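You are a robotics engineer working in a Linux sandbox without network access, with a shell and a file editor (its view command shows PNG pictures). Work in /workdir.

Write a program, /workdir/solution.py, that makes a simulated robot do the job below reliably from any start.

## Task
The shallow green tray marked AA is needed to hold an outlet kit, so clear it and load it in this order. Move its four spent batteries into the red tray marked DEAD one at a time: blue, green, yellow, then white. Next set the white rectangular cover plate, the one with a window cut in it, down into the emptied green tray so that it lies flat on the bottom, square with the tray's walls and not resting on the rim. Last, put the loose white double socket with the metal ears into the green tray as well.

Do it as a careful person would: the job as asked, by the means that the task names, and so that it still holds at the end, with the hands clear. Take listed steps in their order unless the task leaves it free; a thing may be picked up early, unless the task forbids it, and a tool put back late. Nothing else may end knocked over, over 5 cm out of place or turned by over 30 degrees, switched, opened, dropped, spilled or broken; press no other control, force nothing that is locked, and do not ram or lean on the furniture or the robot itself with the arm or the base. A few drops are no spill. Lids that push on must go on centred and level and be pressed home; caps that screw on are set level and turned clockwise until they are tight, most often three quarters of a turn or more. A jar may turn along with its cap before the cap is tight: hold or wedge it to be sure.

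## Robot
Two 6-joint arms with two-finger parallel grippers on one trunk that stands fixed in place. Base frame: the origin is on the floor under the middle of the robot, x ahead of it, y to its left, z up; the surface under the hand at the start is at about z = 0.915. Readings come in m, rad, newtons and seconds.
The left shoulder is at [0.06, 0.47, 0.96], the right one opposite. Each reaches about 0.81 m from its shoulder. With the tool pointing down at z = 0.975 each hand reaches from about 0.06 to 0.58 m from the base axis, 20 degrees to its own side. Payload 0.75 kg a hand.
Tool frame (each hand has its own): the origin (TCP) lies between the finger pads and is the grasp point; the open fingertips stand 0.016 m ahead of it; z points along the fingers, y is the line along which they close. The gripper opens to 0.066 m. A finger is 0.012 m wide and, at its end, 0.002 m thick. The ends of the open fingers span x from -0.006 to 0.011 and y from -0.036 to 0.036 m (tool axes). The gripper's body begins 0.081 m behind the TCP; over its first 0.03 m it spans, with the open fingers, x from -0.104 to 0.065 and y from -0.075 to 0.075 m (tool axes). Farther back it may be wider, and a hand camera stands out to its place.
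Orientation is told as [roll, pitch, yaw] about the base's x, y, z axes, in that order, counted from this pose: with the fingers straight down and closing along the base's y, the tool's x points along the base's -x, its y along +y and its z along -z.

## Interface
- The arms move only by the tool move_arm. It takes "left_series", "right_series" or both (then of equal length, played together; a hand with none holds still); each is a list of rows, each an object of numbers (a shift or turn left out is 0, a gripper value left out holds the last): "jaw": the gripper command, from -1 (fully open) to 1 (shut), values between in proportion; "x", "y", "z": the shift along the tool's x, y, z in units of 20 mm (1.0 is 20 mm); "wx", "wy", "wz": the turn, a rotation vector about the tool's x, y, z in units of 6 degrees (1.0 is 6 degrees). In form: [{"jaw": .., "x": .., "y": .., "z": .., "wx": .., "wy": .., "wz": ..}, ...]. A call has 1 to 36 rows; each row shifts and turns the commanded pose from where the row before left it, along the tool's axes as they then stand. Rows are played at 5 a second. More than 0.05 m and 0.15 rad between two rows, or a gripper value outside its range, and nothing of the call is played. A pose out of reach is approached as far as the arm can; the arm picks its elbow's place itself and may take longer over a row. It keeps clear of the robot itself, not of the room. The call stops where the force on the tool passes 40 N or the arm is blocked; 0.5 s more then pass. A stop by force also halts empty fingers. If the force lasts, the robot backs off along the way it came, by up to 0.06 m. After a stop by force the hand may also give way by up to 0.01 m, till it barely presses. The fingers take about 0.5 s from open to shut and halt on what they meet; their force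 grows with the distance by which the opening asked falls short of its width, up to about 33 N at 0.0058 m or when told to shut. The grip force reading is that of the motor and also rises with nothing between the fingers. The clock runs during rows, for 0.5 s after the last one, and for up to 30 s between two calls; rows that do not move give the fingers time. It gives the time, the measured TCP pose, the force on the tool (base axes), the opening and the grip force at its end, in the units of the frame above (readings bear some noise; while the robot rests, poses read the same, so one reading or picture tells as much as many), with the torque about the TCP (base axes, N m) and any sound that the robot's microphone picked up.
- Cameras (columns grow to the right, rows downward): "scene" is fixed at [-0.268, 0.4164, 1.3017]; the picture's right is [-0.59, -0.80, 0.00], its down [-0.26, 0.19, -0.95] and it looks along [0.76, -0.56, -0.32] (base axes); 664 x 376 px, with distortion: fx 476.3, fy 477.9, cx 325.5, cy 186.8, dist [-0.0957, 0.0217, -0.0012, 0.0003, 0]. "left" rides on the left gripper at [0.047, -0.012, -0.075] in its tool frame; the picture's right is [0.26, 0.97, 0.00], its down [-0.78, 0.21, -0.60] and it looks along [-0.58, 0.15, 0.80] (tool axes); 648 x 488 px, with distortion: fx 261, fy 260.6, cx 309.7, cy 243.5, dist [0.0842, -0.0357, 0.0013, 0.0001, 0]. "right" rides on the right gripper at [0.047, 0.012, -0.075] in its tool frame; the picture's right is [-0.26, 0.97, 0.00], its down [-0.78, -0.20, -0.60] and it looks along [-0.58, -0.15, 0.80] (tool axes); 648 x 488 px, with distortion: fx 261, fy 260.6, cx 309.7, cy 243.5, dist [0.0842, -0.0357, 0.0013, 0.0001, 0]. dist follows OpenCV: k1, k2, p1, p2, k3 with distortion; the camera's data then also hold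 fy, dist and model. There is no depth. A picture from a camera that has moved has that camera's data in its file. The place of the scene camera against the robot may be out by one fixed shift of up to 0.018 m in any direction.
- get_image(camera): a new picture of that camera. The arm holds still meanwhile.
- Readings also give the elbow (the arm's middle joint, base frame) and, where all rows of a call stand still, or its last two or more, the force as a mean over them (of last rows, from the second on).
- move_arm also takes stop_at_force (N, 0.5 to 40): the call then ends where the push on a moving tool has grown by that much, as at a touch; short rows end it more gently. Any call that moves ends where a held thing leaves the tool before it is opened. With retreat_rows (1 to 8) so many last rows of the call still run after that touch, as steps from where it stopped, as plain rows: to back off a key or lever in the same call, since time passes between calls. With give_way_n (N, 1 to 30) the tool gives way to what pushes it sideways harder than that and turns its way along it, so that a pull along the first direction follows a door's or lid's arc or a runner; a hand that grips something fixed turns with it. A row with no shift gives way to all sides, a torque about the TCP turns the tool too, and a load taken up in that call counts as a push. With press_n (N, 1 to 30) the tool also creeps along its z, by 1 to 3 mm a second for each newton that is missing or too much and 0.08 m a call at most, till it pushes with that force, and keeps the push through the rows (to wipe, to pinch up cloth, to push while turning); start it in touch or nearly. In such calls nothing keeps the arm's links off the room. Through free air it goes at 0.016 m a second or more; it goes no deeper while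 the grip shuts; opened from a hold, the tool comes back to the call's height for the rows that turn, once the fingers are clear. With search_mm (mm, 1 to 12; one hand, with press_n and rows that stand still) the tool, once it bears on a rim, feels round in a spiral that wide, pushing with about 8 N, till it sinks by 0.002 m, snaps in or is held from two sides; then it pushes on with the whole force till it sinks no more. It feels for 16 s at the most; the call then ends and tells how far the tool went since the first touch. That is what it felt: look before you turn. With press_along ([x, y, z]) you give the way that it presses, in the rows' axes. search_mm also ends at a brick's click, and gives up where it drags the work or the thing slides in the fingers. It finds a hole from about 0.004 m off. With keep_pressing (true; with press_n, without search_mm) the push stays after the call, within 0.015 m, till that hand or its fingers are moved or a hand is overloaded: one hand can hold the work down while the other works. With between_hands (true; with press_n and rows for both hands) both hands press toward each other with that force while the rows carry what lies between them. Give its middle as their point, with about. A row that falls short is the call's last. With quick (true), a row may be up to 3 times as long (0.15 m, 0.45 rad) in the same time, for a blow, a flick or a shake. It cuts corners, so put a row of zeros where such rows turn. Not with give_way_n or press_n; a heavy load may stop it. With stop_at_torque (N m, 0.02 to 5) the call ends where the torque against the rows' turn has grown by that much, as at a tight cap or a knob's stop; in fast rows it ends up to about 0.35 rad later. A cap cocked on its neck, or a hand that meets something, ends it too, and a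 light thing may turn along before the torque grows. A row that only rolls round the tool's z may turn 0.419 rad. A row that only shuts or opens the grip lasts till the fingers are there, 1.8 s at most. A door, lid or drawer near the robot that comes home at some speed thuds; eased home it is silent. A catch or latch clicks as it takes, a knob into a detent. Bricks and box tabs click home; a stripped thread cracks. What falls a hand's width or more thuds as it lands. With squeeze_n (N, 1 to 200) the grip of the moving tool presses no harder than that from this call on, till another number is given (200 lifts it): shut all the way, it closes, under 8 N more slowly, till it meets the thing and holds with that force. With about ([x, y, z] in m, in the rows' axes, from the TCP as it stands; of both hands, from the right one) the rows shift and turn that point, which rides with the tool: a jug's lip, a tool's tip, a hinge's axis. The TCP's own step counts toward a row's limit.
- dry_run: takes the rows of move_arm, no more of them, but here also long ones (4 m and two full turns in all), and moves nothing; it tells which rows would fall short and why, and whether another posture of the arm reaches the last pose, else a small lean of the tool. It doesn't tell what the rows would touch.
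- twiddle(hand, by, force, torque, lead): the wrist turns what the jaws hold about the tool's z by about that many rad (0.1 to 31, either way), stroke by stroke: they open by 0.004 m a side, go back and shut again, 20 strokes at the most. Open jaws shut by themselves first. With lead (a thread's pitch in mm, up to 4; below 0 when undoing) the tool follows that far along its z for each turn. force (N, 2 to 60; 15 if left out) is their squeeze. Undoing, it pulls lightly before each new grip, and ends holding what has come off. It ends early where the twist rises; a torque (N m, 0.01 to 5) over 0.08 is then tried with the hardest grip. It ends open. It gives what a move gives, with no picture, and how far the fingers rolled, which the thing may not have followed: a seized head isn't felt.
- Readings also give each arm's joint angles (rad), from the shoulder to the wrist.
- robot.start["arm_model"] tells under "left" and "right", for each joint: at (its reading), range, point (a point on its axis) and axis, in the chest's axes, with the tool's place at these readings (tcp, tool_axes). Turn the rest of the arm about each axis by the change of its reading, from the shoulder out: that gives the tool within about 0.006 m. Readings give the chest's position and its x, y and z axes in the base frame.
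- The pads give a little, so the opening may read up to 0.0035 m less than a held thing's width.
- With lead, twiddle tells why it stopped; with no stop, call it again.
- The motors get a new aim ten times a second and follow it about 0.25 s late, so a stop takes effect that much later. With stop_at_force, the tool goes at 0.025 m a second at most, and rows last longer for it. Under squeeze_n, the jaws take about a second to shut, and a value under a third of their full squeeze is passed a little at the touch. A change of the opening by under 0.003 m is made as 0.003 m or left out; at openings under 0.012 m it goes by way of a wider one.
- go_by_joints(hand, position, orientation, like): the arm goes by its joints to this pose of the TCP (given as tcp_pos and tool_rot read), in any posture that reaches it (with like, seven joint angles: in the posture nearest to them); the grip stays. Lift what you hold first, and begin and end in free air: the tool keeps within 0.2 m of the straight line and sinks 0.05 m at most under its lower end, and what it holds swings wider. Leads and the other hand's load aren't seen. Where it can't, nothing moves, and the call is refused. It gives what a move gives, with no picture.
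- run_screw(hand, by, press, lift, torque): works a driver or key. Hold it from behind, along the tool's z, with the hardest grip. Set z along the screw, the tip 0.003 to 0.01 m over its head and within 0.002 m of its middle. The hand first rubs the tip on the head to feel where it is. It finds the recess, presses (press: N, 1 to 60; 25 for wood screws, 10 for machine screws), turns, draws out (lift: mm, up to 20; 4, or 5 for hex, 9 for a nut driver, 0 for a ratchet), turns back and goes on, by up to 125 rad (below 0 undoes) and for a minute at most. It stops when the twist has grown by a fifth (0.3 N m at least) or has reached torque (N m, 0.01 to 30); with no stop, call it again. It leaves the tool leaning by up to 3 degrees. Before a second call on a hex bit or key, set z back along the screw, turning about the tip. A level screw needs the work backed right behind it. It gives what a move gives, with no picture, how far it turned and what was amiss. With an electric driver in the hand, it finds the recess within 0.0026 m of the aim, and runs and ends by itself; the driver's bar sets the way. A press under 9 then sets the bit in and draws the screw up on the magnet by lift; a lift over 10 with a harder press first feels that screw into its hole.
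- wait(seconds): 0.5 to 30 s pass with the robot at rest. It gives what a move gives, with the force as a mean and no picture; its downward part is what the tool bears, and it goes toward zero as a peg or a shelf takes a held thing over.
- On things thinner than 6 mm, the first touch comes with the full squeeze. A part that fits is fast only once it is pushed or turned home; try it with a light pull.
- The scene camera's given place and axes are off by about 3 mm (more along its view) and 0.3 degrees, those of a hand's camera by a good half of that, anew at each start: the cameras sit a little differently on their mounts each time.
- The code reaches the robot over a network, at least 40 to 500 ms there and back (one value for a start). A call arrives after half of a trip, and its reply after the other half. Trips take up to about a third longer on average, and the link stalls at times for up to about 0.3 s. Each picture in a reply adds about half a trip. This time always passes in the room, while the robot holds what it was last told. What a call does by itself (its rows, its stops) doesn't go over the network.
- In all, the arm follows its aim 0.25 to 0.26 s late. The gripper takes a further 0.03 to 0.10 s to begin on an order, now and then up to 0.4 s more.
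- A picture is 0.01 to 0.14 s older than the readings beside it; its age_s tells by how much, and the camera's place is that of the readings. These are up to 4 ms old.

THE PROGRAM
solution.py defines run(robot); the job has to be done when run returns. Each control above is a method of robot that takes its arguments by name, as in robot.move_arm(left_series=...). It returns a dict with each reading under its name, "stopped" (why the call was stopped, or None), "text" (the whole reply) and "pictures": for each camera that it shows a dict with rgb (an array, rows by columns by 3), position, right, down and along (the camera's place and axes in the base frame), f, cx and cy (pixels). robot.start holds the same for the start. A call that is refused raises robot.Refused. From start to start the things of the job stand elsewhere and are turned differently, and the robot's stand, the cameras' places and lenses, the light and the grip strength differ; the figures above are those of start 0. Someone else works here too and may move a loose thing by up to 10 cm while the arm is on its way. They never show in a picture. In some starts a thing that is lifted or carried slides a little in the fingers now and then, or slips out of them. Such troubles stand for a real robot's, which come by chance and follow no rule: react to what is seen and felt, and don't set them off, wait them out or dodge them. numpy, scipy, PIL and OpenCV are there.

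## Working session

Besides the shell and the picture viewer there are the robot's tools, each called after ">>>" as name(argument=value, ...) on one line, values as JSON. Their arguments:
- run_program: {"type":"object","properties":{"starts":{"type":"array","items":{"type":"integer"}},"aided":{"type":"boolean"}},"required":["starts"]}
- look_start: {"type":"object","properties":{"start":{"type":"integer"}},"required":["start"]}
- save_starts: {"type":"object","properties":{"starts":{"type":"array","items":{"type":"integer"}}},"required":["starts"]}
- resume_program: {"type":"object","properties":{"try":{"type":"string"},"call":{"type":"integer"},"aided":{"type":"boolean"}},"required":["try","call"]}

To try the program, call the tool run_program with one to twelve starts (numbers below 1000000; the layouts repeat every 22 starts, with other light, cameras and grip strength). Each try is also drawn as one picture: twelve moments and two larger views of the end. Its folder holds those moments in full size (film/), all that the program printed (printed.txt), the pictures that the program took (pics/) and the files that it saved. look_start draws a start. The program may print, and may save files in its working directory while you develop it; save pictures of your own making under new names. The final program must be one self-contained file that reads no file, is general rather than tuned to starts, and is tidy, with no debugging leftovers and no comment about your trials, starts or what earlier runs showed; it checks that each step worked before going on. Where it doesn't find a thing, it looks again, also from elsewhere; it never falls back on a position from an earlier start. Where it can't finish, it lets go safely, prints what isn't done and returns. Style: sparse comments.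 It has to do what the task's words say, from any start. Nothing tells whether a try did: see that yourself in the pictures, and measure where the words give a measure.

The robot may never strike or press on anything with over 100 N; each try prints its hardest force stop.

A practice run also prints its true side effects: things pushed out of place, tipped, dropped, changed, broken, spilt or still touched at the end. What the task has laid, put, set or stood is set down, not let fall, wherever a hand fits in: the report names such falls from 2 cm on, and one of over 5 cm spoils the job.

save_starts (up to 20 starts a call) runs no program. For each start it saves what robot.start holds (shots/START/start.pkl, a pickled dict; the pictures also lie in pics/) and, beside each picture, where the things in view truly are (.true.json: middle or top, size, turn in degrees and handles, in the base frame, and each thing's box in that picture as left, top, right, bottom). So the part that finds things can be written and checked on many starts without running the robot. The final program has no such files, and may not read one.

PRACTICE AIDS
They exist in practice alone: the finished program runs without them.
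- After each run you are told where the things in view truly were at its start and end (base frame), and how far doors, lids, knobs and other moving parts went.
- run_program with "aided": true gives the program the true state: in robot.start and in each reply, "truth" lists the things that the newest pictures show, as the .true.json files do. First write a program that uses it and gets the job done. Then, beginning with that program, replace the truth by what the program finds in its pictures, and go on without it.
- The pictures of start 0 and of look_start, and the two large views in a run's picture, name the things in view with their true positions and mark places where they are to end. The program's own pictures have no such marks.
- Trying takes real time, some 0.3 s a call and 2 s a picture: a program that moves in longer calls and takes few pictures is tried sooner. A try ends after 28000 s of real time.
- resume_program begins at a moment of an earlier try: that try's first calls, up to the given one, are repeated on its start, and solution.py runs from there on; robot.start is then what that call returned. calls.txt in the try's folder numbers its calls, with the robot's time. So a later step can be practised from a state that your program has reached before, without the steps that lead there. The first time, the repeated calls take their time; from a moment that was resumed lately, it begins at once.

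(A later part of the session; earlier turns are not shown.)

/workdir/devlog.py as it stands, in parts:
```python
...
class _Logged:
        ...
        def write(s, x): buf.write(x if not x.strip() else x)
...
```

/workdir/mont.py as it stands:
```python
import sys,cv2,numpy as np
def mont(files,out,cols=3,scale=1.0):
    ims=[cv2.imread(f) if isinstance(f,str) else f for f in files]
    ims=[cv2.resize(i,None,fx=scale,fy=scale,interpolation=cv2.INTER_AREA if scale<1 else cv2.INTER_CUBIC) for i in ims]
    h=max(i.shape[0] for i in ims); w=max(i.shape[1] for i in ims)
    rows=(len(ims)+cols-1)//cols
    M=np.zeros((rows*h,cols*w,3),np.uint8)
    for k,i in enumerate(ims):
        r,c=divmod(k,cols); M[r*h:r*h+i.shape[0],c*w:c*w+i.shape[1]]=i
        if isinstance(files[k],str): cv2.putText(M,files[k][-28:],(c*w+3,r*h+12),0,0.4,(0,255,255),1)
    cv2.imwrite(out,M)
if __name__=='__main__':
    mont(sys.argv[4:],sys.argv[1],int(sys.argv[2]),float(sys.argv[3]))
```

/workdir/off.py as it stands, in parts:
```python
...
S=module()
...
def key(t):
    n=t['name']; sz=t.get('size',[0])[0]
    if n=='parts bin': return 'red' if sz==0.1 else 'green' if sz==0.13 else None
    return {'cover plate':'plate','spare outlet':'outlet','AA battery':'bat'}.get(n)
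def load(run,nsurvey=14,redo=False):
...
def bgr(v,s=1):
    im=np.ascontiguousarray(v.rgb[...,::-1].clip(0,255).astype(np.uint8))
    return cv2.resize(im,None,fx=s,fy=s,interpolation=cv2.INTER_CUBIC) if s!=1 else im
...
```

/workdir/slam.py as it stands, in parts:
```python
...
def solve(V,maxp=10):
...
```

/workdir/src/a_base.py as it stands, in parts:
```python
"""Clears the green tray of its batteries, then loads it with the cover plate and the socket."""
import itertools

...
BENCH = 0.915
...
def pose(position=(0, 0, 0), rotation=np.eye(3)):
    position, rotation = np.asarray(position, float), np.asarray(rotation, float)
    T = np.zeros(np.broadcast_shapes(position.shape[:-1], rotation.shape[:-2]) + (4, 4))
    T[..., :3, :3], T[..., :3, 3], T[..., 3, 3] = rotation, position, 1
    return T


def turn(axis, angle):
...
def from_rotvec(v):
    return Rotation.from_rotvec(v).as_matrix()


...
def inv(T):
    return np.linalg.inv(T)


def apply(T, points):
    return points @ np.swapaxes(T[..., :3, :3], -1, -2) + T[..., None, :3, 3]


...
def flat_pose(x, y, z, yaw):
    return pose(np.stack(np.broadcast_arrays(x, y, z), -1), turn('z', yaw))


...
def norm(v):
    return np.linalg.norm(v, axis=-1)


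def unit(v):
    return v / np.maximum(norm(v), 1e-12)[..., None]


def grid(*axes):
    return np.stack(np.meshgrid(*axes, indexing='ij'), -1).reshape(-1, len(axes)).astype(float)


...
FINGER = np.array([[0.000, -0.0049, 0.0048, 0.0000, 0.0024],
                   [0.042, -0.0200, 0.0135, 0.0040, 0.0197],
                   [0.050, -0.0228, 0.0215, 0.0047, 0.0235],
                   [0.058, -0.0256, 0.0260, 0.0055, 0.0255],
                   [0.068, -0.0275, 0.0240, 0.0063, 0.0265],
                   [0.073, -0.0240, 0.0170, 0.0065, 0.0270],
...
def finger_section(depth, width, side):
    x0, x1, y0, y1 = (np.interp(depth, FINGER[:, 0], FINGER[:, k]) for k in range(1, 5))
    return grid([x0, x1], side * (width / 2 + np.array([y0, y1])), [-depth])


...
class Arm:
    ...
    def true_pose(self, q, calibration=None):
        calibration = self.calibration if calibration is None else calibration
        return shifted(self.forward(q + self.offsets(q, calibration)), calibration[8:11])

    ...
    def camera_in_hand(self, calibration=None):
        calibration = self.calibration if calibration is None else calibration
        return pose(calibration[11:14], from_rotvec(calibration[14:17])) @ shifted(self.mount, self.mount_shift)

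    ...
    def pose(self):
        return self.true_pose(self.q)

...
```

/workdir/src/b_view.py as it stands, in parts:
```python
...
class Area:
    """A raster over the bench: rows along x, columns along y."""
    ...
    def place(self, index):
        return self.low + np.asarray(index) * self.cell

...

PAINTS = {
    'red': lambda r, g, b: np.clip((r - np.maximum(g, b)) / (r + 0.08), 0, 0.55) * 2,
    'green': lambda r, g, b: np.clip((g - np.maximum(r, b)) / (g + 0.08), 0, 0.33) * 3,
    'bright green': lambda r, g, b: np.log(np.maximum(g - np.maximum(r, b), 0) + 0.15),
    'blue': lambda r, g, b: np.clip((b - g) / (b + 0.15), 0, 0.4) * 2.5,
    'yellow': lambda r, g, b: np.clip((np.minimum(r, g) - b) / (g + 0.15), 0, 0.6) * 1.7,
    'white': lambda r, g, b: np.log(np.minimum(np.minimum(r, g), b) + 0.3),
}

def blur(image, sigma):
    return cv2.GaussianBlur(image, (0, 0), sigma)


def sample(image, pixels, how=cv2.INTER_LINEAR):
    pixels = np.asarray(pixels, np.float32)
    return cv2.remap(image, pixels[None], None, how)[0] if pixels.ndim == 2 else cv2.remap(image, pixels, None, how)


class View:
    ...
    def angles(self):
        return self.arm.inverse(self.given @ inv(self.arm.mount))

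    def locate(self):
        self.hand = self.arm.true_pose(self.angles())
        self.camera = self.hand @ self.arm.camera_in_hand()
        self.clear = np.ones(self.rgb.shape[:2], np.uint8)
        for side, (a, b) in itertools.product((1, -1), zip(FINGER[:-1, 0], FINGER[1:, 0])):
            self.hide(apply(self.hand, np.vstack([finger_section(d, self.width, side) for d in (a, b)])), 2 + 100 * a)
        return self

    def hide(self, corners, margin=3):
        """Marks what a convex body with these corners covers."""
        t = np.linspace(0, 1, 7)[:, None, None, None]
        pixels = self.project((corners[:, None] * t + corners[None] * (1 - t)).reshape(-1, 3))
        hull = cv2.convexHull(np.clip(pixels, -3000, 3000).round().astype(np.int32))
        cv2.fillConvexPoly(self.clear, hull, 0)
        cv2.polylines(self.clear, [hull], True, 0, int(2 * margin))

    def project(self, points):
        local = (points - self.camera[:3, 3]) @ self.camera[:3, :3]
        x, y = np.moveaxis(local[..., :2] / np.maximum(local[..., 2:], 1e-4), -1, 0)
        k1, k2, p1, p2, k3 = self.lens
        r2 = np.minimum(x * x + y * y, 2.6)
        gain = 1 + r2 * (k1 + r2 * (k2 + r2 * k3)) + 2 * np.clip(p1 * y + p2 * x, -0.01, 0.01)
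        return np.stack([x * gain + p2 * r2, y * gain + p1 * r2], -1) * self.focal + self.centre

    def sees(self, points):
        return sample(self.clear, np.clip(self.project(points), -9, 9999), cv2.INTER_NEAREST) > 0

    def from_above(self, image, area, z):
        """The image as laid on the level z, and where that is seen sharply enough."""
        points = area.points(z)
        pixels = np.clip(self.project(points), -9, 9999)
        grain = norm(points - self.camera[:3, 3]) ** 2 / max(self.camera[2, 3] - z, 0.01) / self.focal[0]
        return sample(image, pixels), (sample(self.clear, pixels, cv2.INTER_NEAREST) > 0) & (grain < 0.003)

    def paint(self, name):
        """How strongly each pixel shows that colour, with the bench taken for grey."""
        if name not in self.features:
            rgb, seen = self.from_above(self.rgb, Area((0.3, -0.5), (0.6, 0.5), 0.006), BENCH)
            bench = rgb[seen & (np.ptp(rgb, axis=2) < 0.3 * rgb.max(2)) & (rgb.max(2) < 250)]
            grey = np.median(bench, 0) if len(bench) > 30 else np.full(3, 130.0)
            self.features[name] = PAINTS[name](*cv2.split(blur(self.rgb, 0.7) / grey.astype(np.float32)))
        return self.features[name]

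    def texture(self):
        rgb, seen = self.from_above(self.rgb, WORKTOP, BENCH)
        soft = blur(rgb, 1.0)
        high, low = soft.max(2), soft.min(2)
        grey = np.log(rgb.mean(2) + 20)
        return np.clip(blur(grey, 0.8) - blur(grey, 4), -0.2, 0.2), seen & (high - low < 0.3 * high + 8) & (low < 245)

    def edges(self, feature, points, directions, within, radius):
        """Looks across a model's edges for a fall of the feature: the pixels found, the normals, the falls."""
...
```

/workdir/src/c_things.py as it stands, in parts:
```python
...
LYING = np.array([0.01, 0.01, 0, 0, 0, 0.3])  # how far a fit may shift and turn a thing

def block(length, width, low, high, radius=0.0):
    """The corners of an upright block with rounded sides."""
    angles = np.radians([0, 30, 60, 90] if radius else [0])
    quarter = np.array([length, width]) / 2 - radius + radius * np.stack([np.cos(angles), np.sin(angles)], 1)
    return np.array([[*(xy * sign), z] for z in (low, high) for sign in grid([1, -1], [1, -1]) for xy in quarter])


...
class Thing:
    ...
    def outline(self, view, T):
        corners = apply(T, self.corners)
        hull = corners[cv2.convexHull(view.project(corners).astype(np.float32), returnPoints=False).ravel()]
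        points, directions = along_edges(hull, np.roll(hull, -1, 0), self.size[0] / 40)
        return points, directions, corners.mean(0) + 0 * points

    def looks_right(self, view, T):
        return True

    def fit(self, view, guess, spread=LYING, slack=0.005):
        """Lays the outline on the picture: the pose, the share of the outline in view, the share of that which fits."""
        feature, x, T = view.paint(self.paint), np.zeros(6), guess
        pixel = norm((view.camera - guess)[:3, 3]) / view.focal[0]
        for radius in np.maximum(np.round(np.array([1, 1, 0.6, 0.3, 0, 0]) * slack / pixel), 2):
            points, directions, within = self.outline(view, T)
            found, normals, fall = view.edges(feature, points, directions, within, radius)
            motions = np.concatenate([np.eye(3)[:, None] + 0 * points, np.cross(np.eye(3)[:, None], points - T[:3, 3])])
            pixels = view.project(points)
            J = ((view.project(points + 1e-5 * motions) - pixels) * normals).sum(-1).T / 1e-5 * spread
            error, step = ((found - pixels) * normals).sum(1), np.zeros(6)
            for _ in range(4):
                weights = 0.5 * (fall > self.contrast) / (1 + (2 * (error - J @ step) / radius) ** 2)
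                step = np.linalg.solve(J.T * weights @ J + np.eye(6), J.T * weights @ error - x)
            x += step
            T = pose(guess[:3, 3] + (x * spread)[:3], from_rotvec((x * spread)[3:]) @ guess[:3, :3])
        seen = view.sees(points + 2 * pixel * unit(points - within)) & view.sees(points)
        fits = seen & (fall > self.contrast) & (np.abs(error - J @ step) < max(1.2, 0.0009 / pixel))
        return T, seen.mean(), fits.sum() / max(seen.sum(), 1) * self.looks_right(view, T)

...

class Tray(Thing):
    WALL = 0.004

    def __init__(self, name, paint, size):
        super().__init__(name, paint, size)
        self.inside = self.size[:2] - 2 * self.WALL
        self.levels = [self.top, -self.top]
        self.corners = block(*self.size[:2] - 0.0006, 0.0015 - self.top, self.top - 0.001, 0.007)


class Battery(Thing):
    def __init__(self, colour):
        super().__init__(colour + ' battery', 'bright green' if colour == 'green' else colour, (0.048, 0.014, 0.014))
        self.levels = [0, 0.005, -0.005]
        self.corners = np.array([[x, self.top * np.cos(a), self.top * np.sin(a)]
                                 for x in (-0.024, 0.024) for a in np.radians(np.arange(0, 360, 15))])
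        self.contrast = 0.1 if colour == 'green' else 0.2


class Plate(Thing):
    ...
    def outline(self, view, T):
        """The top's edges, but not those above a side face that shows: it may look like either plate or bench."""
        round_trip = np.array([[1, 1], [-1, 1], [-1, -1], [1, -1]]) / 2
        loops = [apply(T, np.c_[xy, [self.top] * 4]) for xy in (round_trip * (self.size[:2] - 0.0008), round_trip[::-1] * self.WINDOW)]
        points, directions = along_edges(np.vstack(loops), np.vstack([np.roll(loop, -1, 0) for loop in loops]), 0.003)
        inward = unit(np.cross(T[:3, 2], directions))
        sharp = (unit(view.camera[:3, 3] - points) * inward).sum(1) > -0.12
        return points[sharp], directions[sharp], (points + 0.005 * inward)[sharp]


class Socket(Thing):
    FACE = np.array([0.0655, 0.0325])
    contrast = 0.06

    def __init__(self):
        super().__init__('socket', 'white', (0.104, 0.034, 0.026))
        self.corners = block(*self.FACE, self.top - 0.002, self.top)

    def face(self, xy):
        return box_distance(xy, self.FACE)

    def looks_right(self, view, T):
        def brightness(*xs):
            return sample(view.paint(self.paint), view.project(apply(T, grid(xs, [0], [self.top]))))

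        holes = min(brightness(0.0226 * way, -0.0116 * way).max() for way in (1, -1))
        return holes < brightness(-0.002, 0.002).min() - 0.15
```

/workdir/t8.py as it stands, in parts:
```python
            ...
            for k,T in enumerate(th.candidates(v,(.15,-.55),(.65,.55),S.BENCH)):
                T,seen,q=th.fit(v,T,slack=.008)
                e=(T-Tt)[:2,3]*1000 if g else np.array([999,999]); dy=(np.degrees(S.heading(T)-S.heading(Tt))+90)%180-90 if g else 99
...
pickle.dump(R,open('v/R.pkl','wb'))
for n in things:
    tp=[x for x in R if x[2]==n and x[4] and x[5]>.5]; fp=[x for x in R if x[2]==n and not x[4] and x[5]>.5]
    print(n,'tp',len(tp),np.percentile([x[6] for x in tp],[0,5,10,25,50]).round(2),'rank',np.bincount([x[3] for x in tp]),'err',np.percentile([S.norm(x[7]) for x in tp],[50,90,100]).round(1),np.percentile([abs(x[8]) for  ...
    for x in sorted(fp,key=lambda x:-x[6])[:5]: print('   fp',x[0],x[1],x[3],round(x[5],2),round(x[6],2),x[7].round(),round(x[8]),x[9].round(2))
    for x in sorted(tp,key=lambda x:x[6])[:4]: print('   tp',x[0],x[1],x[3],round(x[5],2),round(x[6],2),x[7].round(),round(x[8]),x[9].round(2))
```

View /workdir/v/a.png

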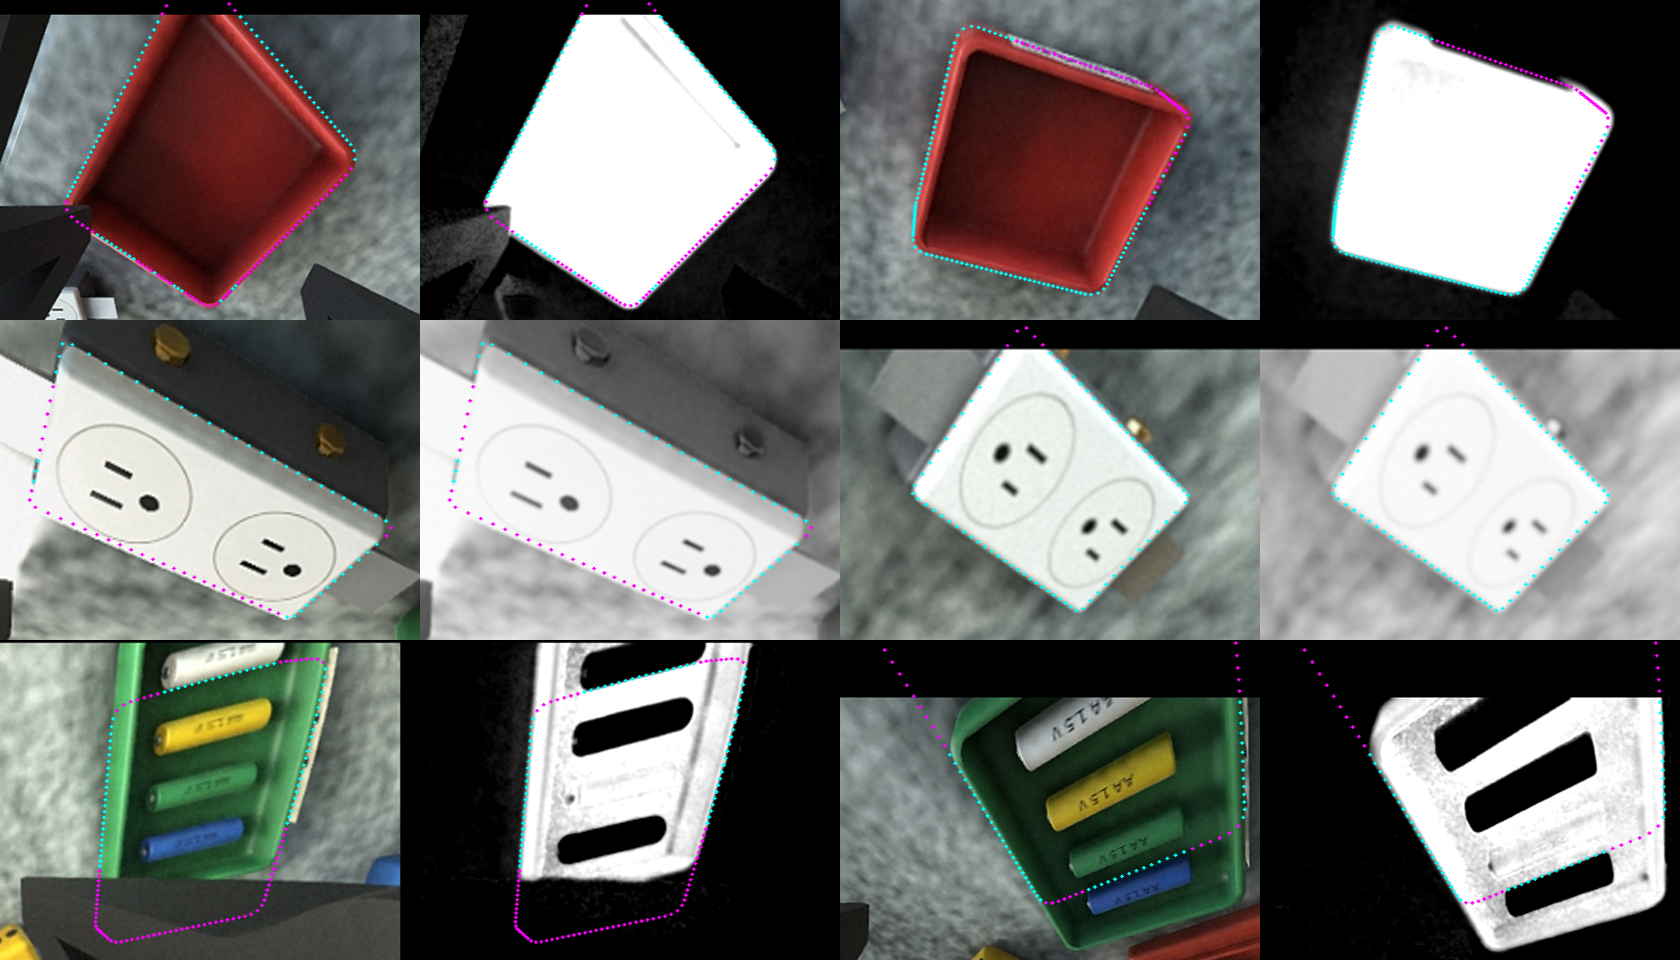

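```bash
cd /workdir && python3 - <<'E'
import re
s=open('src/b_view.py').read()
a=s.index('PAINTS = {'); b=s.index('}\n',a)
s=s[:a]+'''PAINTS = {
    'red': lambda r, g, b: 2 * np.maximum(r - np.maximum(g, b), 0) / (r + 0.5),
    'green': lambda r, g, b: 3.5 * np.maximum(g - np.maximum(r, b), 0) / (g + 0.5),
    'bright green': lambda r, g, b: np.log(np.maximum(g - np.maximum(r, b), 0) + 0.15),
    'blue': lambda r, g, b: 2.5 * np.maximum(b - g, 0) / (b + 0.3),
    'yellow': lambda r, g, b: 1.5 * np.maximum(np.minimum(r, g) - b, 0) / (g + 0.3),
    'white': lambda r, g, b: np.log(np.minimum(np.minimum(r, g), b) + 0.3),
'''+s[b:]
open('src/b_view.py','w').write(s)
s=open('src/c_things.py').read()
a=s.index('    def fit(self'); b=s.index('class Tray')
s=s[:a]+'''    def fit(self, view, guess, spread=LYING, slack=0.006):
        """Lays the outline on the picture. A seventh unknown is how far the camera's blur swells the outline."""
        feature, x, T = view.paint(self.paint), np.zeros(7), guess
        pixel = norm((view.camera - guess)[:3, 3]) / view.focal[0]
        for radius in np.maximum(np.round(np.array([1, 1, 0.7, 0.4, 0.2, 0]) * slack / pixel), 2):
            points, directions, within = self.outline(view, T)
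            if len(points) < 8:
                return Sighting(guess, 0, 0)
            found, normals, fall = view.edges(feature, points, directions, within, radius)
            motions = np.concatenate([np.eye(3)[:, None] + 0 * points, np.cross(np.eye(3)[:, None], points - T[:3, 3])])
            pixels = view.project(points)
            J = ((view.project(points + 1e-5 * motions) - pixels) * normals).sum(-1).T / 1e-5 * spread
            J = np.c_[J, np.full(len(J), 0.3)]
            error, step = ((found - pixels) * normals).sum(1) - 0.3 * x[6], np.zeros(7)
            for _ in range(4):
                weights = 0.5 * (fall > self.contrast) / (1 + (2 * (error - J @ step) / radius) ** 2)
                step = np.linalg.solve(J.T * weights @ J + np.eye(7), J.T * weights @ error - x)
            x += step
            T = pose(guess[:3, 3] + x[:3] * spread[:3], from_rotvec(x[3:6] * spread[3:]) @ guess[:3, :3])
        seen = view.sees(points + 2 * pixel * unit(points - within)) & view.sees(points)
        fits = seen & (fall > self.contrast) & (np.abs(error - J @ step) < max(1.2, 0.0009 / pixel))
        return Sighting(T, seen.mean(), fits.sum() / max(seen.sum(), 1) * self.looks_right(view, T))

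    def candidates(self, view, low, high, floor, count=4):
        """Poses between these corners where the paint is strongest on the face and weakest around it."""
        area = Area(low, high, self.size[0] / 36)
        layers = [view.from_above(view.paint(self.paint), area, floor + self.top + z) for z in self.levels]
        face, seen = layers[0][0], layers[0][1].astype(np.float32)
        around = np.min([np.where(valid, image, face) for image, valid in layers], 0)
        usual = blur(face * seen, 14) / (blur(seen, 14) + 1e-4)
        offsets = grid(*[np.arange(-26, 27) * area.cell] * 2)
        yaws, scores = np.radians(np.arange(0, 180, 10)), []
        for yaw in yaws:
            depth = self.face(offsets @ turn('z', yaw)[:2, :2]).reshape(53, 53) / area.cell
            on, off = (cv2.filter2D((image - usual) * seen, -1, band / band.sum(), borderType=cv2.BORDER_CONSTANT)
                       for image, band in ((face, np.abs(depth + 1.5) < 1.3), (around, np.abs(depth - 1.8) < 1.3)))
            scores.append(on - off)
        scores = np.dstack(scores)
        best = scores.max(2)
        peaks = np.argwhere((best == ndimage.maximum_filter(best, 13)) & (best > self.contrast / 2))
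        peaks = sorted(map(tuple, peaks), key=lambda peak: -best[peak])[:count]
        return [flat_pose(*area.place(peak), floor + self.top, yaws[scores[peak].argmax()] + quarter * np.pi / 2)
                for peak in peaks for quarter in range(1 + (self.size[1] > 0.65 * self.size[0]))]


'''+s[b:]
s=s.replace('''def block(''','''class Sighting:
    """A pose, the share of the outline that is in view, and the share of that which fits the picture."""

    def __init__(self, T, seen, fit):
        self.pose, self.seen, self.fit = T, seen, fit
        self.score = seen * (fit - 0.5) * 2


def block(''',1)
s=s.replace("FACE = np.array([0.0655, 0.0325])","FACE = np.array([0.066, 0.033])").replace("self.top - 0.002, self.top)","self.top - 0.005, self.top - 0.0005)")
a=s.index('        def brightness')
s=s[:a]+'''        def darkest(x):
            near = np.linspace(-0.002, 0.002, 5)
            return sample(view.paint(self.paint), view.project(apply(T, grid(x + near, near, [self.top])))).min()

        return min(max(darkest(0.0226 * way), darkest(-0.0116 * way)) for way in (1, -1)) < darkest(0) - 0.08
'''
open('src/c_things.py','w').write(s)
s=open('t8.py').read()
s=s.replace("T,seen,q=th.fit(v,T,slack=.008)","f=th.fit(v,T,slack=.008); T,seen,q=f.pose,f.seen,f.fit")
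s+='''
for n in things:
    d=[]
    for r in RUNS:
        e=np.array([x[7] for x in R if x[0]==r and x[2]==n and x[4] and x[5]>.7 and x[6]>.7 and x[9]<.26])
        if len(e)>1: d+=list(S.norm(e-e.mean(0)))
    print(n,'consistency',np.percentile(d,[50,90,100]).round(2))
'''
open('t8.py','w').write(s)
E
cat > t10.py <<'E'
from off import *
RUNS=sys.argv[1:] or ['008_start3','008_start8','008_start4','008_start21','007_start2']
B=[S.Battery(c) for c in ('blue','green','yellow','white')]
ims=[]
for r in RUNS:
    arms,views,log=load(r)
    for vi,v in enumerate(views):
        g=[t for t in v.truth if key(t)=='green']
        if not g: continue
        G=S.flat_pose(*g[0]['centre'],np.radians(g[0]['yaw']))
        d=(v.camera-G)[:3,3]
        if S.norm(d)>.26: continue
        for k,th in enumerate(B):
            Tt=G@S.flat_pose(-.042+.028*k,0,0,np.pi/2)
            if v.sees(th.outline(v,Tt)[0]).mean()<.7: continue
            fs=[th.fit(v,T,slack=.004) for T in th.candidates(v,G[:2,3]-.09,G[:2,3]+.09,S.BENCH+.004,6)]
            fs=[f for f in fs if (np.abs(S.apply(S.inv(G)@f.pose,th.corners)[:,:2])<[.062,.042]).all()]
            ok=[S.norm((f.pose-Tt)[:2,3])<.006 for f in fs]
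            tp=max([f for f,o in zip(fs,ok) if o],key=lambda f:f.score,default=None); fp=max([f for f,o in zip(fs,ok) if not o],key=lambda f:f.score,default=None)
            if tp is None or tp.fit<.75 or (fp and fp.fit>.55) or k==1:
                print(r,vi,th.name,'elev %.0f'%np.degrees(np.arcsin(S.unit(d)[2])),'d %.2f'%S.norm(d),tp and (round(tp.seen,2).item(),round(tp.fit,2).item(),((tp.pose-Tt)[:2,3]*1000).round(1)),'fp',fp and (round(fp.seen,2).item(),round(fp.fit,2).item()))
E
(time python3 t8.py | grep -v miss) & python3 t10.py > v/t10.txt; wait; cat v/t10.txt
```

```text
green tp 49 [0.67 0.73 0.78 0.82 0.98] rank [47  1  1] err [1.5 2.6 3.5] [0.5 0.8 1. ]
   fp 008_start3 9 0 0.56 0.8 [28.  1.] 0 0.32
   fp 008_start3 9 2 0.56 0.79 [-37.   4.] -1 0.31
   fp 008_start4 2 2 0.55 0.75 [-43.   4.] 1 0.17
   fp 008_start4 17 2 0.64 0.71 [28. -3.] 1 0.14
   fp 008_start4 21 0 0.62 0.71 [30. -3.] 0 0.14
   tp 008_start21 8 0 0.55 0.67 [ 1. -3.] 0 0.25
   tp 007_start2 12 0 0.56 0.68 [-2.  2.] 0 0.35
   tp 008_start4 1 0 0.77 0.72 [ 0. -1.] 0 0.29
   tp 007_start2 14 0 0.6 0.74 [-2.  1.] -1 0.28
red tp 46 [0.63 0.84 0.92 1.   1.  ] rank [34  3  3  5  1] err [2.1 3.1 7.8] [0.3 0.8 1.1]
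   fp 008_start3 16 0 0.53 0.91 [ 3. -1.] 89 0.31
   fp 008_start8 0 1 0.85 0.82 [ 5. -6.] 90 0.39
   fp 008_start8 15 2 0.83 0.82 [ 6. -1.] -89 0.31
   fp 007_start2 4 1 0.56 0.81 [ 3. -4.] 90 0.25
   fp 008_start8 1 1 0.62 0.78 [1. 7.] -89 0.33
   tp 008_start4 11 4 0.68 0.63 [-2. -8.] 1 0.27
   tp 008_start21 11 0 0.76 0.78 [-1.  0.] 1 0.25
   tp 008_start4 15 0 1.0 0.83 [1. 1.] 0 0.22
   tp 008_start4 0 0 1.0 0.85 [-1. -0.] 1 0.29
plate tp 26 [0.99 0.99 0.99 1.   1.  ] rank [24  1  1] err [2.5 2.9 3.1] [0.4 0.7 0.8]
   fp 008_start8 0 1 0.65 0.78 [139. 267.] 56 0.42
   fp 008_start4 8 3 0.56 0.74 [ 310. -112.] 40 0.37
   fp 008_start4 25 2 0.95 0.71 [180. 248.] 43 0.33
   fp 008_start8 1 0 0.85 0.7 [138. 267.] 57 0.33
   fp 008_start8 9 2 0.87 0.7 [ 221. -140.] -34 0.35
   tp 008_start4 8 0 0.87 0.99 [ 2. -2.] 1 0.25
   tp 008_start3 8 0 0.95 0.99 [-2.  2.] 0 0.26
   tp 008_start8 8 0 0.97 0.99 [-0. -0.] 0 0.24
   tp 007_start2 7 0 0.99 0.99 [-3.  0.] 0 0.37
outlet tp 35 [0.   0.95 0.98 1.   1.  ] rank [29  4  1  1] err [1.7 2.7 3.1] [0.3 0.6 0.8]
   fp 008_start8 0 1 1.0 0.92 [ 76. 158.] 26 0.37
   fp 008_start8 22 2 1.0 0.84 [153. -51.] -14 0.27
   fp 008_start8 14 1 0.7 0.8 [ 72. 159.] 26 0.29
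   fp 007_start2 3 1 0.82 0.8 [199. -13.] -90 0.23
   fp 008_start3 2 1 1.0 0.79 [153. -30.] -11 0.29
   tp 008_start21 3 3 1.0 0.0 [-1. -3.] -1 0.3
   tp 008_start8 3 0 1.0 0.92 [-0.  0.] -1 0.23
   tp 008_start3 10 1 0.74 0.97 [-1.  2.] 0 0.22
   tp 008_start3 18 0 1.0 0.98 [-1.  2.] 0 0.19
green consistency [0.47 0.7  0.96]
red consistency [0.64 1.16 1.29]
plate consistency [0.24 0.31 0.31]
outlet consistency [0.23 0.39 0.75]
008_start3 2 green battery elev 41 d 0.25 None fp (1.0, 0.56)
008_start3 2 white battery elev 41 d 0.25 (1.0, 0.76, array([-2.6, -4. ])) fp (1.0, 0.96)
008_start3 10 green battery elev 62 d 0.23 None fp None
008_start3 10 white battery elev 62 d 0.23 (1.0, 1.0, array([-2.7,  3. ])) fp (0.9, 0.68)
008_start3 16 green battery elev 75 d 0.19 None fp None
008_start3 17 green battery elev 71 d 0.14 None fp (0.8, 0.63)
008_start3 17 white battery elev 71 d 0.14 (0.7, 1.0, array([-3. ,  3.3])) fp (1.0, 0.64)
008_start3 22 green battery elev 35 d 0.23 (1.0, 0.77, array([-4. ,  3.1])) fp None
008_start3 22 white battery elev 35 d 0.23 (1.0, 0.59, array([-2.1,  2. ])) fp (1.0, 0.59)
008_start3 23 green battery elev 27 d 0.21 (1.0, 0.84, array([-0.6,  1.7])) fp None
008_start3 23 white battery elev 27 d 0.21 (1.0, 0.3, array([2., 1.])) fp (1.0, 0.64)
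008_start8 2 green battery elev 49 d 0.22 None fp None
008_start8 11 green battery elev 46 d 0.24 None fp None
008_start8 11 white battery elev 46 d 0.24 (0.88, 1.0, array([ 1.9, -1.1])) fp (1.0, 0.56)
008_start8 14 green battery elev 38 d 0.24 None fp (1.0, 0.77)
008_start8 14 white battery elev 38 d 0.24 (0.62, 1.0, array([ 2.7, -1.7])) fp (1.0, 0.62)
008_start8 17 green battery elev 50 d 0.13 None fp None
008_start8 20 green battery elev 64 d 0.17 None fp None
008_start8 21 green battery elev 57 d 0.13 None fp None
008_start8 23 green battery elev 33 d 0.23 (1.0, 0.7, array([ 0.7, -1.8])) fp None
008_start8 23 white battery elev 33 d 0.23 (1.0, 0.88, array([ 4. , -1.6])) fp (1.0, 0.71)
008_start4 2 green battery elev 57 d 0.19 None fp None
008_start4 11 green battery elev 57 d 0.20 None fp None
008_start4 16 green battery elev 65 d 0.18 None fp None
008_start4 17 green battery elev 58 d 0.13 None fp (1.0, 0.76)
008_start4 17 white battery elev 58 d 0.13 (0.94, 1.0, array([-2.1,  0.1])) fp (1.0, 0.62)
008_start4 20 green battery elev 65 d 0.17 None fp None
008_start4 21 green battery elev 59 d 0.12 None fp (0.9, 0.7)
008_start21 8 green battery elev 64 d 0.24 None fp (1.0, 0.52)
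008_start21 10 green battery elev 74 d 0.21 None fp None
008_start21 16 green battery elev 76 d 0.19 None fp None
008_start21 16 white battery elev 76 d 0.19 (1.0, 1.0, array([-0.2, -4.3])) fp (1.0, 0.95)
008_start21 17 green battery elev 71 d 0.13 (0.99, 0.99, array([-0.5, -4.4])) fp (0.83, 0.73)
008_start21 17 white battery elev 71 d 0.13 (1.0, 1.0, array([-0.6, -4.3])) fp (0.98, 0.79)
007_start2 3 green battery elev 66 d 0.22 None fp None
007_start2 11 green battery elev 46 d 0.24 None fp None
007_start2 11 white battery elev 46 d 0.24 (1.0, 1.0, array([-2.2, -0.8])) fp (1.0, 0.77)
real	1m25.933s
user	1m24.079s
sys	0m0.590s
```

```bash
cd /workdir && python3 - <<'E'
s=open('src/b_view.py').read()
a=s.index('    def paint(self'); b=s.index('    def texture')
s=s[:a]+'''    def colours(self):
        """The picture with the bench's grey as 1."""
        if 'colours' not in self.features:
            rgb, seen = self.from_above(self.rgb, Area((0.3, -0.5), (0.6, 0.5), 0.006), BENCH)
            bench = rgb[seen & (np.ptp(rgb, axis=2) < 0.3 * rgb.max(2)) & (rgb.max(2) < 250)]
            grey = np.median(bench, 0) if len(bench) > 30 else np.float32(130)
            self.features['colours'] = blur(self.rgb, 0.7) / grey
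        return self.features['colours']

    def paint(self, name):
        if name not in self.features:
            self.features[name] = PAINTS[name](*cv2.split(self.colours()))
        return self.features[name]

'''+s[b:]
a=s.index('    def locate(self'); b=s.index('    def project(self')
s=s[:a]+'''    def locate(self):
        self.hand = self.arm.true_pose(self.angles())
        self.camera = self.hand @ self.arm.camera_in_hand()
        self.clear = np.ones(self.rgb.shape[:2], np.uint8)
        for side, (a, b) in itertools.product((1, -1), zip(FINGER[:-1, 0], FINGER[1:, 0])):
            piece = np.vstack([finger_section(depth, self.width, side) for depth in (a, b)])
            self.clear[self.cover(apply(self.hand, piece), 2 + 100 * a)] = 0
        return self

    def cover(self, corners, margin=1):
        """The pixels that a convex body with these corners covers."""
        t = np.linspace(0, 1, 7)[:, None, None, None]
        pixels = self.project((corners[:, None] * t + corners[None] * (1 - t)).reshape(-1, 3))
        hull = cv2.convexHull(np.clip(pixels, -3000, 3000).round().astype(np.int32))
        mask = cv2.fillConvexPoly(np.zeros_like(self.clear), hull, 1)
        return cv2.polylines(mask, [hull], True, 1, int(2 * margin)) > 0

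    def only(self, pixels):
        part = copy.copy(self)
        part.clear = self.clear * pixels
        return part

'''+s[b:]
open('src/b_view.py','w').write(s)
s=open('src/a_base.py').read()
s=s.replace('import itertools','import copy\nimport itertools')
open('src/a_base.py','w').write(s)
s=open('src/c_things.py').read()
a=s.index('        def darkest')
s=s[:a]+'''        xy = grid(np.linspace(-0.029, 0.029, 40), np.linspace(-0.012, 0.012, 17))
        points = apply(T, np.c_[xy, np.full(len(xy), self.top)])
        seen = view.sees(points)
        shade = -sample(view.paint(self.paint), view.project(points))[seen]
        patterns = [np.exp(-(norm(xy[seen, None] - way * self.HOLES) / 0.0028) ** 2).sum(1) for way in (1, -1)]
        return seen.mean() > 0.4 and max(unit(shade - shade.mean()) @ unit(p - p.mean()) for p in patterns) > 0.45
'''
s=s.replace('''    FACE = np.array([0.066, 0.033])
''','''    FACE = np.array([0.066, 0.033])
    HOLES = np.vstack([grid([-0.0226, 0.0116], [0]), grid([-0.0148, 0.0194], [-0.0038, 0.0038])])
''')
s=s.replace('''class Battery(Thing):
    def __init__(self, colour):
''','''class Battery(Thing):
    HUES = {'blue': (0.2, 0.29, 0.51), 'green': (0.23, 0.48, 0.29), 'yellow': (0.5, 0.41, 0.09),
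            'white': (0.35, 0.33, 0.32), 'red': (0.66, 0.17, 0.17)}

    def __init__(self, colour):
''')
s=s.replace('''        self.contrast = 0.1 if colour == 'green' else 0.2
''','''        self.colour, self.contrast = colour, 0.1 if colour == 'green' else 0.2

    def looks_right(self, view, T):
        axis = apply(T, grid(np.linspace(-0.02, 0.02, 15), [0], [0]))
        rgb = sample(view.colours(), view.project(axis))[view.sees(axis)] + 1e-3
        nearest = norm(rgb[:, None] / rgb.sum(1)[:, None, None] - list(self.HUES.values())).argmin(1)
        return (nearest == list(self.HUES).index(self.colour)).sum() > 0.6 * len(rgb)
''')
s=s.replace('''(points + 0.005 * inward)[sharp]
''','''(points + 0.005 * inward)[sharp]

    def looks_right(self, view, T):
        points = grid(np.linspace(-0.05, 0.05, 21), np.linspace(-0.03, 0.03, 13), [self.top])
        points = apply(T, points[self.face(points[:, :2]) < -0.003])
        shade = sample(view.paint(self.paint), view.project(points))[view.sees(points)]
        return len(shade) > 20 and np.median(shade) > 0 and np.percentile(np.abs(np.diff(shade)), 70) < 0.04
''')
s=s.replace('''self.top - 0.001, 0.007)
''','''self.top - 0.001, 0.007)

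    def peer(self, view):
        """The part of a view that shows the tray's bottom and what lies on it."""
        levels = self.top, self.WALL + 0.012 - self.top
        return view.only(np.all([view.cover(apply(self.pose, block(*self.inside, z, z))) for z in levels], 0))
''')
open('src/c_things.py','w').write(s)
s=open('t10.py').read()
s=s.replace("        for k,th in enumerate(B):","        tr=S.Tray('g','green',(.13,.09,.022)); G=tr.pose=tr.fit(v,G).pose; v=tr.peer(v)\n        for k,th in enumerate(B):")
open('t10.py','w').write(s)
E
(time python3 t8.py | grep -v miss | tail -24) & python3 t10.py > v/t10.txt; wait; cat v/t10.txt
```

```text
plate tp 26 [0.99 0.99 0.99 1.   1.  ] rank [24  1  1] err [2.5 2.9 3.1] [0.4 0.7 0.8]
   fp 007_start2 17 3 0.51 0.61 [23. 15.] 88 0.19
   fp 008_start8 9 1 0.51 0.53 [12. 28.] -90 0.28
   fp 008_start3 8 3 0.69 0.49 [-14. -48.] -2 0.28
   fp 008_start21 3 0 1.0 0.35 [-76. 260.] 17 0.37
   fp 008_start8 2 3 1.0 0.33 [-67. -14.] 66 0.34
   tp 008_start4 8 0 0.87 0.99 [ 2. -2.] 1 0.25
   tp 008_start3 8 0 0.95 0.99 [-2.  2.] 0 0.26
   tp 008_start8 8 0 0.97 0.99 [-0. -0.] 0 0.24
   tp 007_start2 7 0 0.99 0.99 [-3.  0.] 0 0.37
outlet tp 35 [0.54 0.95 0.98 1.   1.  ] rank [29  4  1  1] err [1.7 2.7 3.1] [0.3 0.6 0.8]
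   fp 008_start3 0 0 0.94 0.0 [141. 202.] 61 0.37
   fp 008_start3 0 1 1.0 0.0 [-47. 486.] 81 0.35
   fp 008_start3 0 2 1.0 0.0 [-31. 248.] -10 0.28
   fp 008_start3 0 3 0.85 0.0 [149. 180.] -31 0.38
   fp 008_start3 1 0 0.85 0.0 [ 49. 174.] -26 0.26
   tp 008_start21 3 3 1.0 0.54 [-1. -3.] -1 0.3
   tp 008_start8 3 0 1.0 0.92 [-0.  0.] -1 0.23
   tp 008_start3 10 1 0.74 0.97 [-1.  2.] 0 0.22
   tp 008_start3 18 0 1.0 0.98 [-1.  2.] 0 0.19
green consistency [0.47 0.7  0.96]
red consistency [0.64 1.16 1.29]
plate consistency [0.24 0.31 0.31]
outlet consistency [0.23 0.39 0.75]
008_start3 2 green battery elev 41 d 0.25 (1.0, 0.78, array([1.8, 0.5])) fp (0.77, 0.56)
008_start3 2 white battery elev 41 d 0.25 None fp (1.0, 0.76)
008_start3 10 green battery elev 62 d 0.23 (1.0, 0.45, array([4.7, 1.8])) fp (1.0, 0.72)
008_start3 16 green battery elev 75 d 0.19 (1.0, 0.95, array([-2.1,  1.2])) fp (1.0, 0.71)
008_start3 17 green battery elev 71 d 0.14 (1.0, 0.96, array([-2.1,  1.1])) fp (0.8, 0.61)
008_start3 22 green battery elev 35 d 0.23 (1.0, 0.77, array([-4.4,  2. ])) fp (0.83, 0.28)
008_start3 23 green battery elev 27 d 0.21 (1.0, 0.84, array([-1.3,  0.9])) fp (0.62, 0.53)
008_start8 2 green battery elev 49 d 0.22 None fp (1.0, 0.67)
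008_start8 11 green battery elev 46 d 0.24 None fp (1.0, 0.7)
008_start8 14 green battery elev 38 d 0.24 None fp (1.0, 0.77)
008_start8 17 green battery elev 50 d 0.13 None fp (1.0, 0.42)
008_start8 20 green battery elev 64 d 0.17 (0.91, 0.91, array([ 1.8, -1.7])) fp (1.0, 0.39)
008_start8 21 green battery elev 57 d 0.13 (0.89, 0.82, array([ 1.4, -1.5])) fp (0.88, 0.42)
008_start8 23 green battery elev 33 d 0.23 (1.0, 0.72, array([-0.8, -2. ])) fp (1.0, 0.36)
008_start4 2 green battery elev 57 d 0.19 (1.0, 0.53, array([ 3.6, -0.4])) fp (0.79, 0.64)
008_start4 11 green battery elev 57 d 0.20 None fp (1.0, 0.59)
008_start4 16 green battery elev 65 d 0.18 None fp (0.8, 0.71)
008_start4 17 green battery elev 58 d 0.13 (1.0, 0.85, array([-1.5,  1. ])) fp (0.88, 0.76)
008_start4 20 green battery elev 65 d 0.17 (1.0, 0.9, array([-2.5,  0.3])) fp (0.5, 0.39)
008_start4 21 green battery elev 59 d 0.12 (1.0, 0.78, array([-2.1,  1.1])) fp (0.9, 0.7)
008_start21 8 green battery elev 64 d 0.24 (1.0, 0.97, array([-0.9, -1.5])) fp (0.55, 0.64)
008_start21 16 green battery elev 76 d 0.19 (1.0, 1.0, array([-0.1, -2.1])) fp (1.0, 0.6)
008_start21 17 green battery elev 71 d 0.13 (0.99, 0.99, array([-0.1, -2. ])) fp (0.8, 0.73)
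007_start2 3 green battery elev 66 d 0.22 (1.0, 0.94, array([-0.2, -2.1])) fp (0.8, 0.37)
007_start2 11 green battery elev 46 d 0.24 (1.0, 0.97, array([-0.5, -2.6])) fp (1.0, 0.71)
real	1m23.948s
user	1m22.519s
sys	0m0.393s
```

```bash
cd /workdir && cat > t11.py <<'E'
from off import *
D={};ims=[]
for r,vi in [('008_start3',10),('008_start3',22),('008_start8',2),('008_start8',11),('008_start8',17),('008_start8',20),('008_start4',11),('008_start4',16),('008_start21',16)]:
    if r not in D: D[r]=load(r)
    v=D[r][1][vi]; g=[t for t in v.truth if key(t)=='green'][0]
    G=S.flat_pose(*g['centre'],np.radians(g['yaw']))
    X=S.grid(np.arange(-48,48,.5)/1000,np.arange(-68,68,.5)/1000,[0])[:,[1,0,2]]
    u=v.project(S.apply(G,X)).reshape(192,272,2)
    c=S.sample(v.colours(),u)+1e-3; r_,g_,b_=cv2.split(c)
    gray=lambda f,lo,hi: cv2.cvtColor(np.clip((f-lo)/(hi-lo)*255,0,255).astype(np.uint8),8)
    ims+=[S.sample(bgr(v),u),gray(S.PAINTS['bright green'](r_,g_,b_),-1.5,-.3),gray(b_/g_,.35,.7),gray(r_/g_,.25,.6),gray((b_-r_)/g_,-.05,.2),gray(np.log(b_+.03),-2,0)]
mont(ims,'v/a.png',6)
E
python3 t11.py
```

```text
(no output)
```

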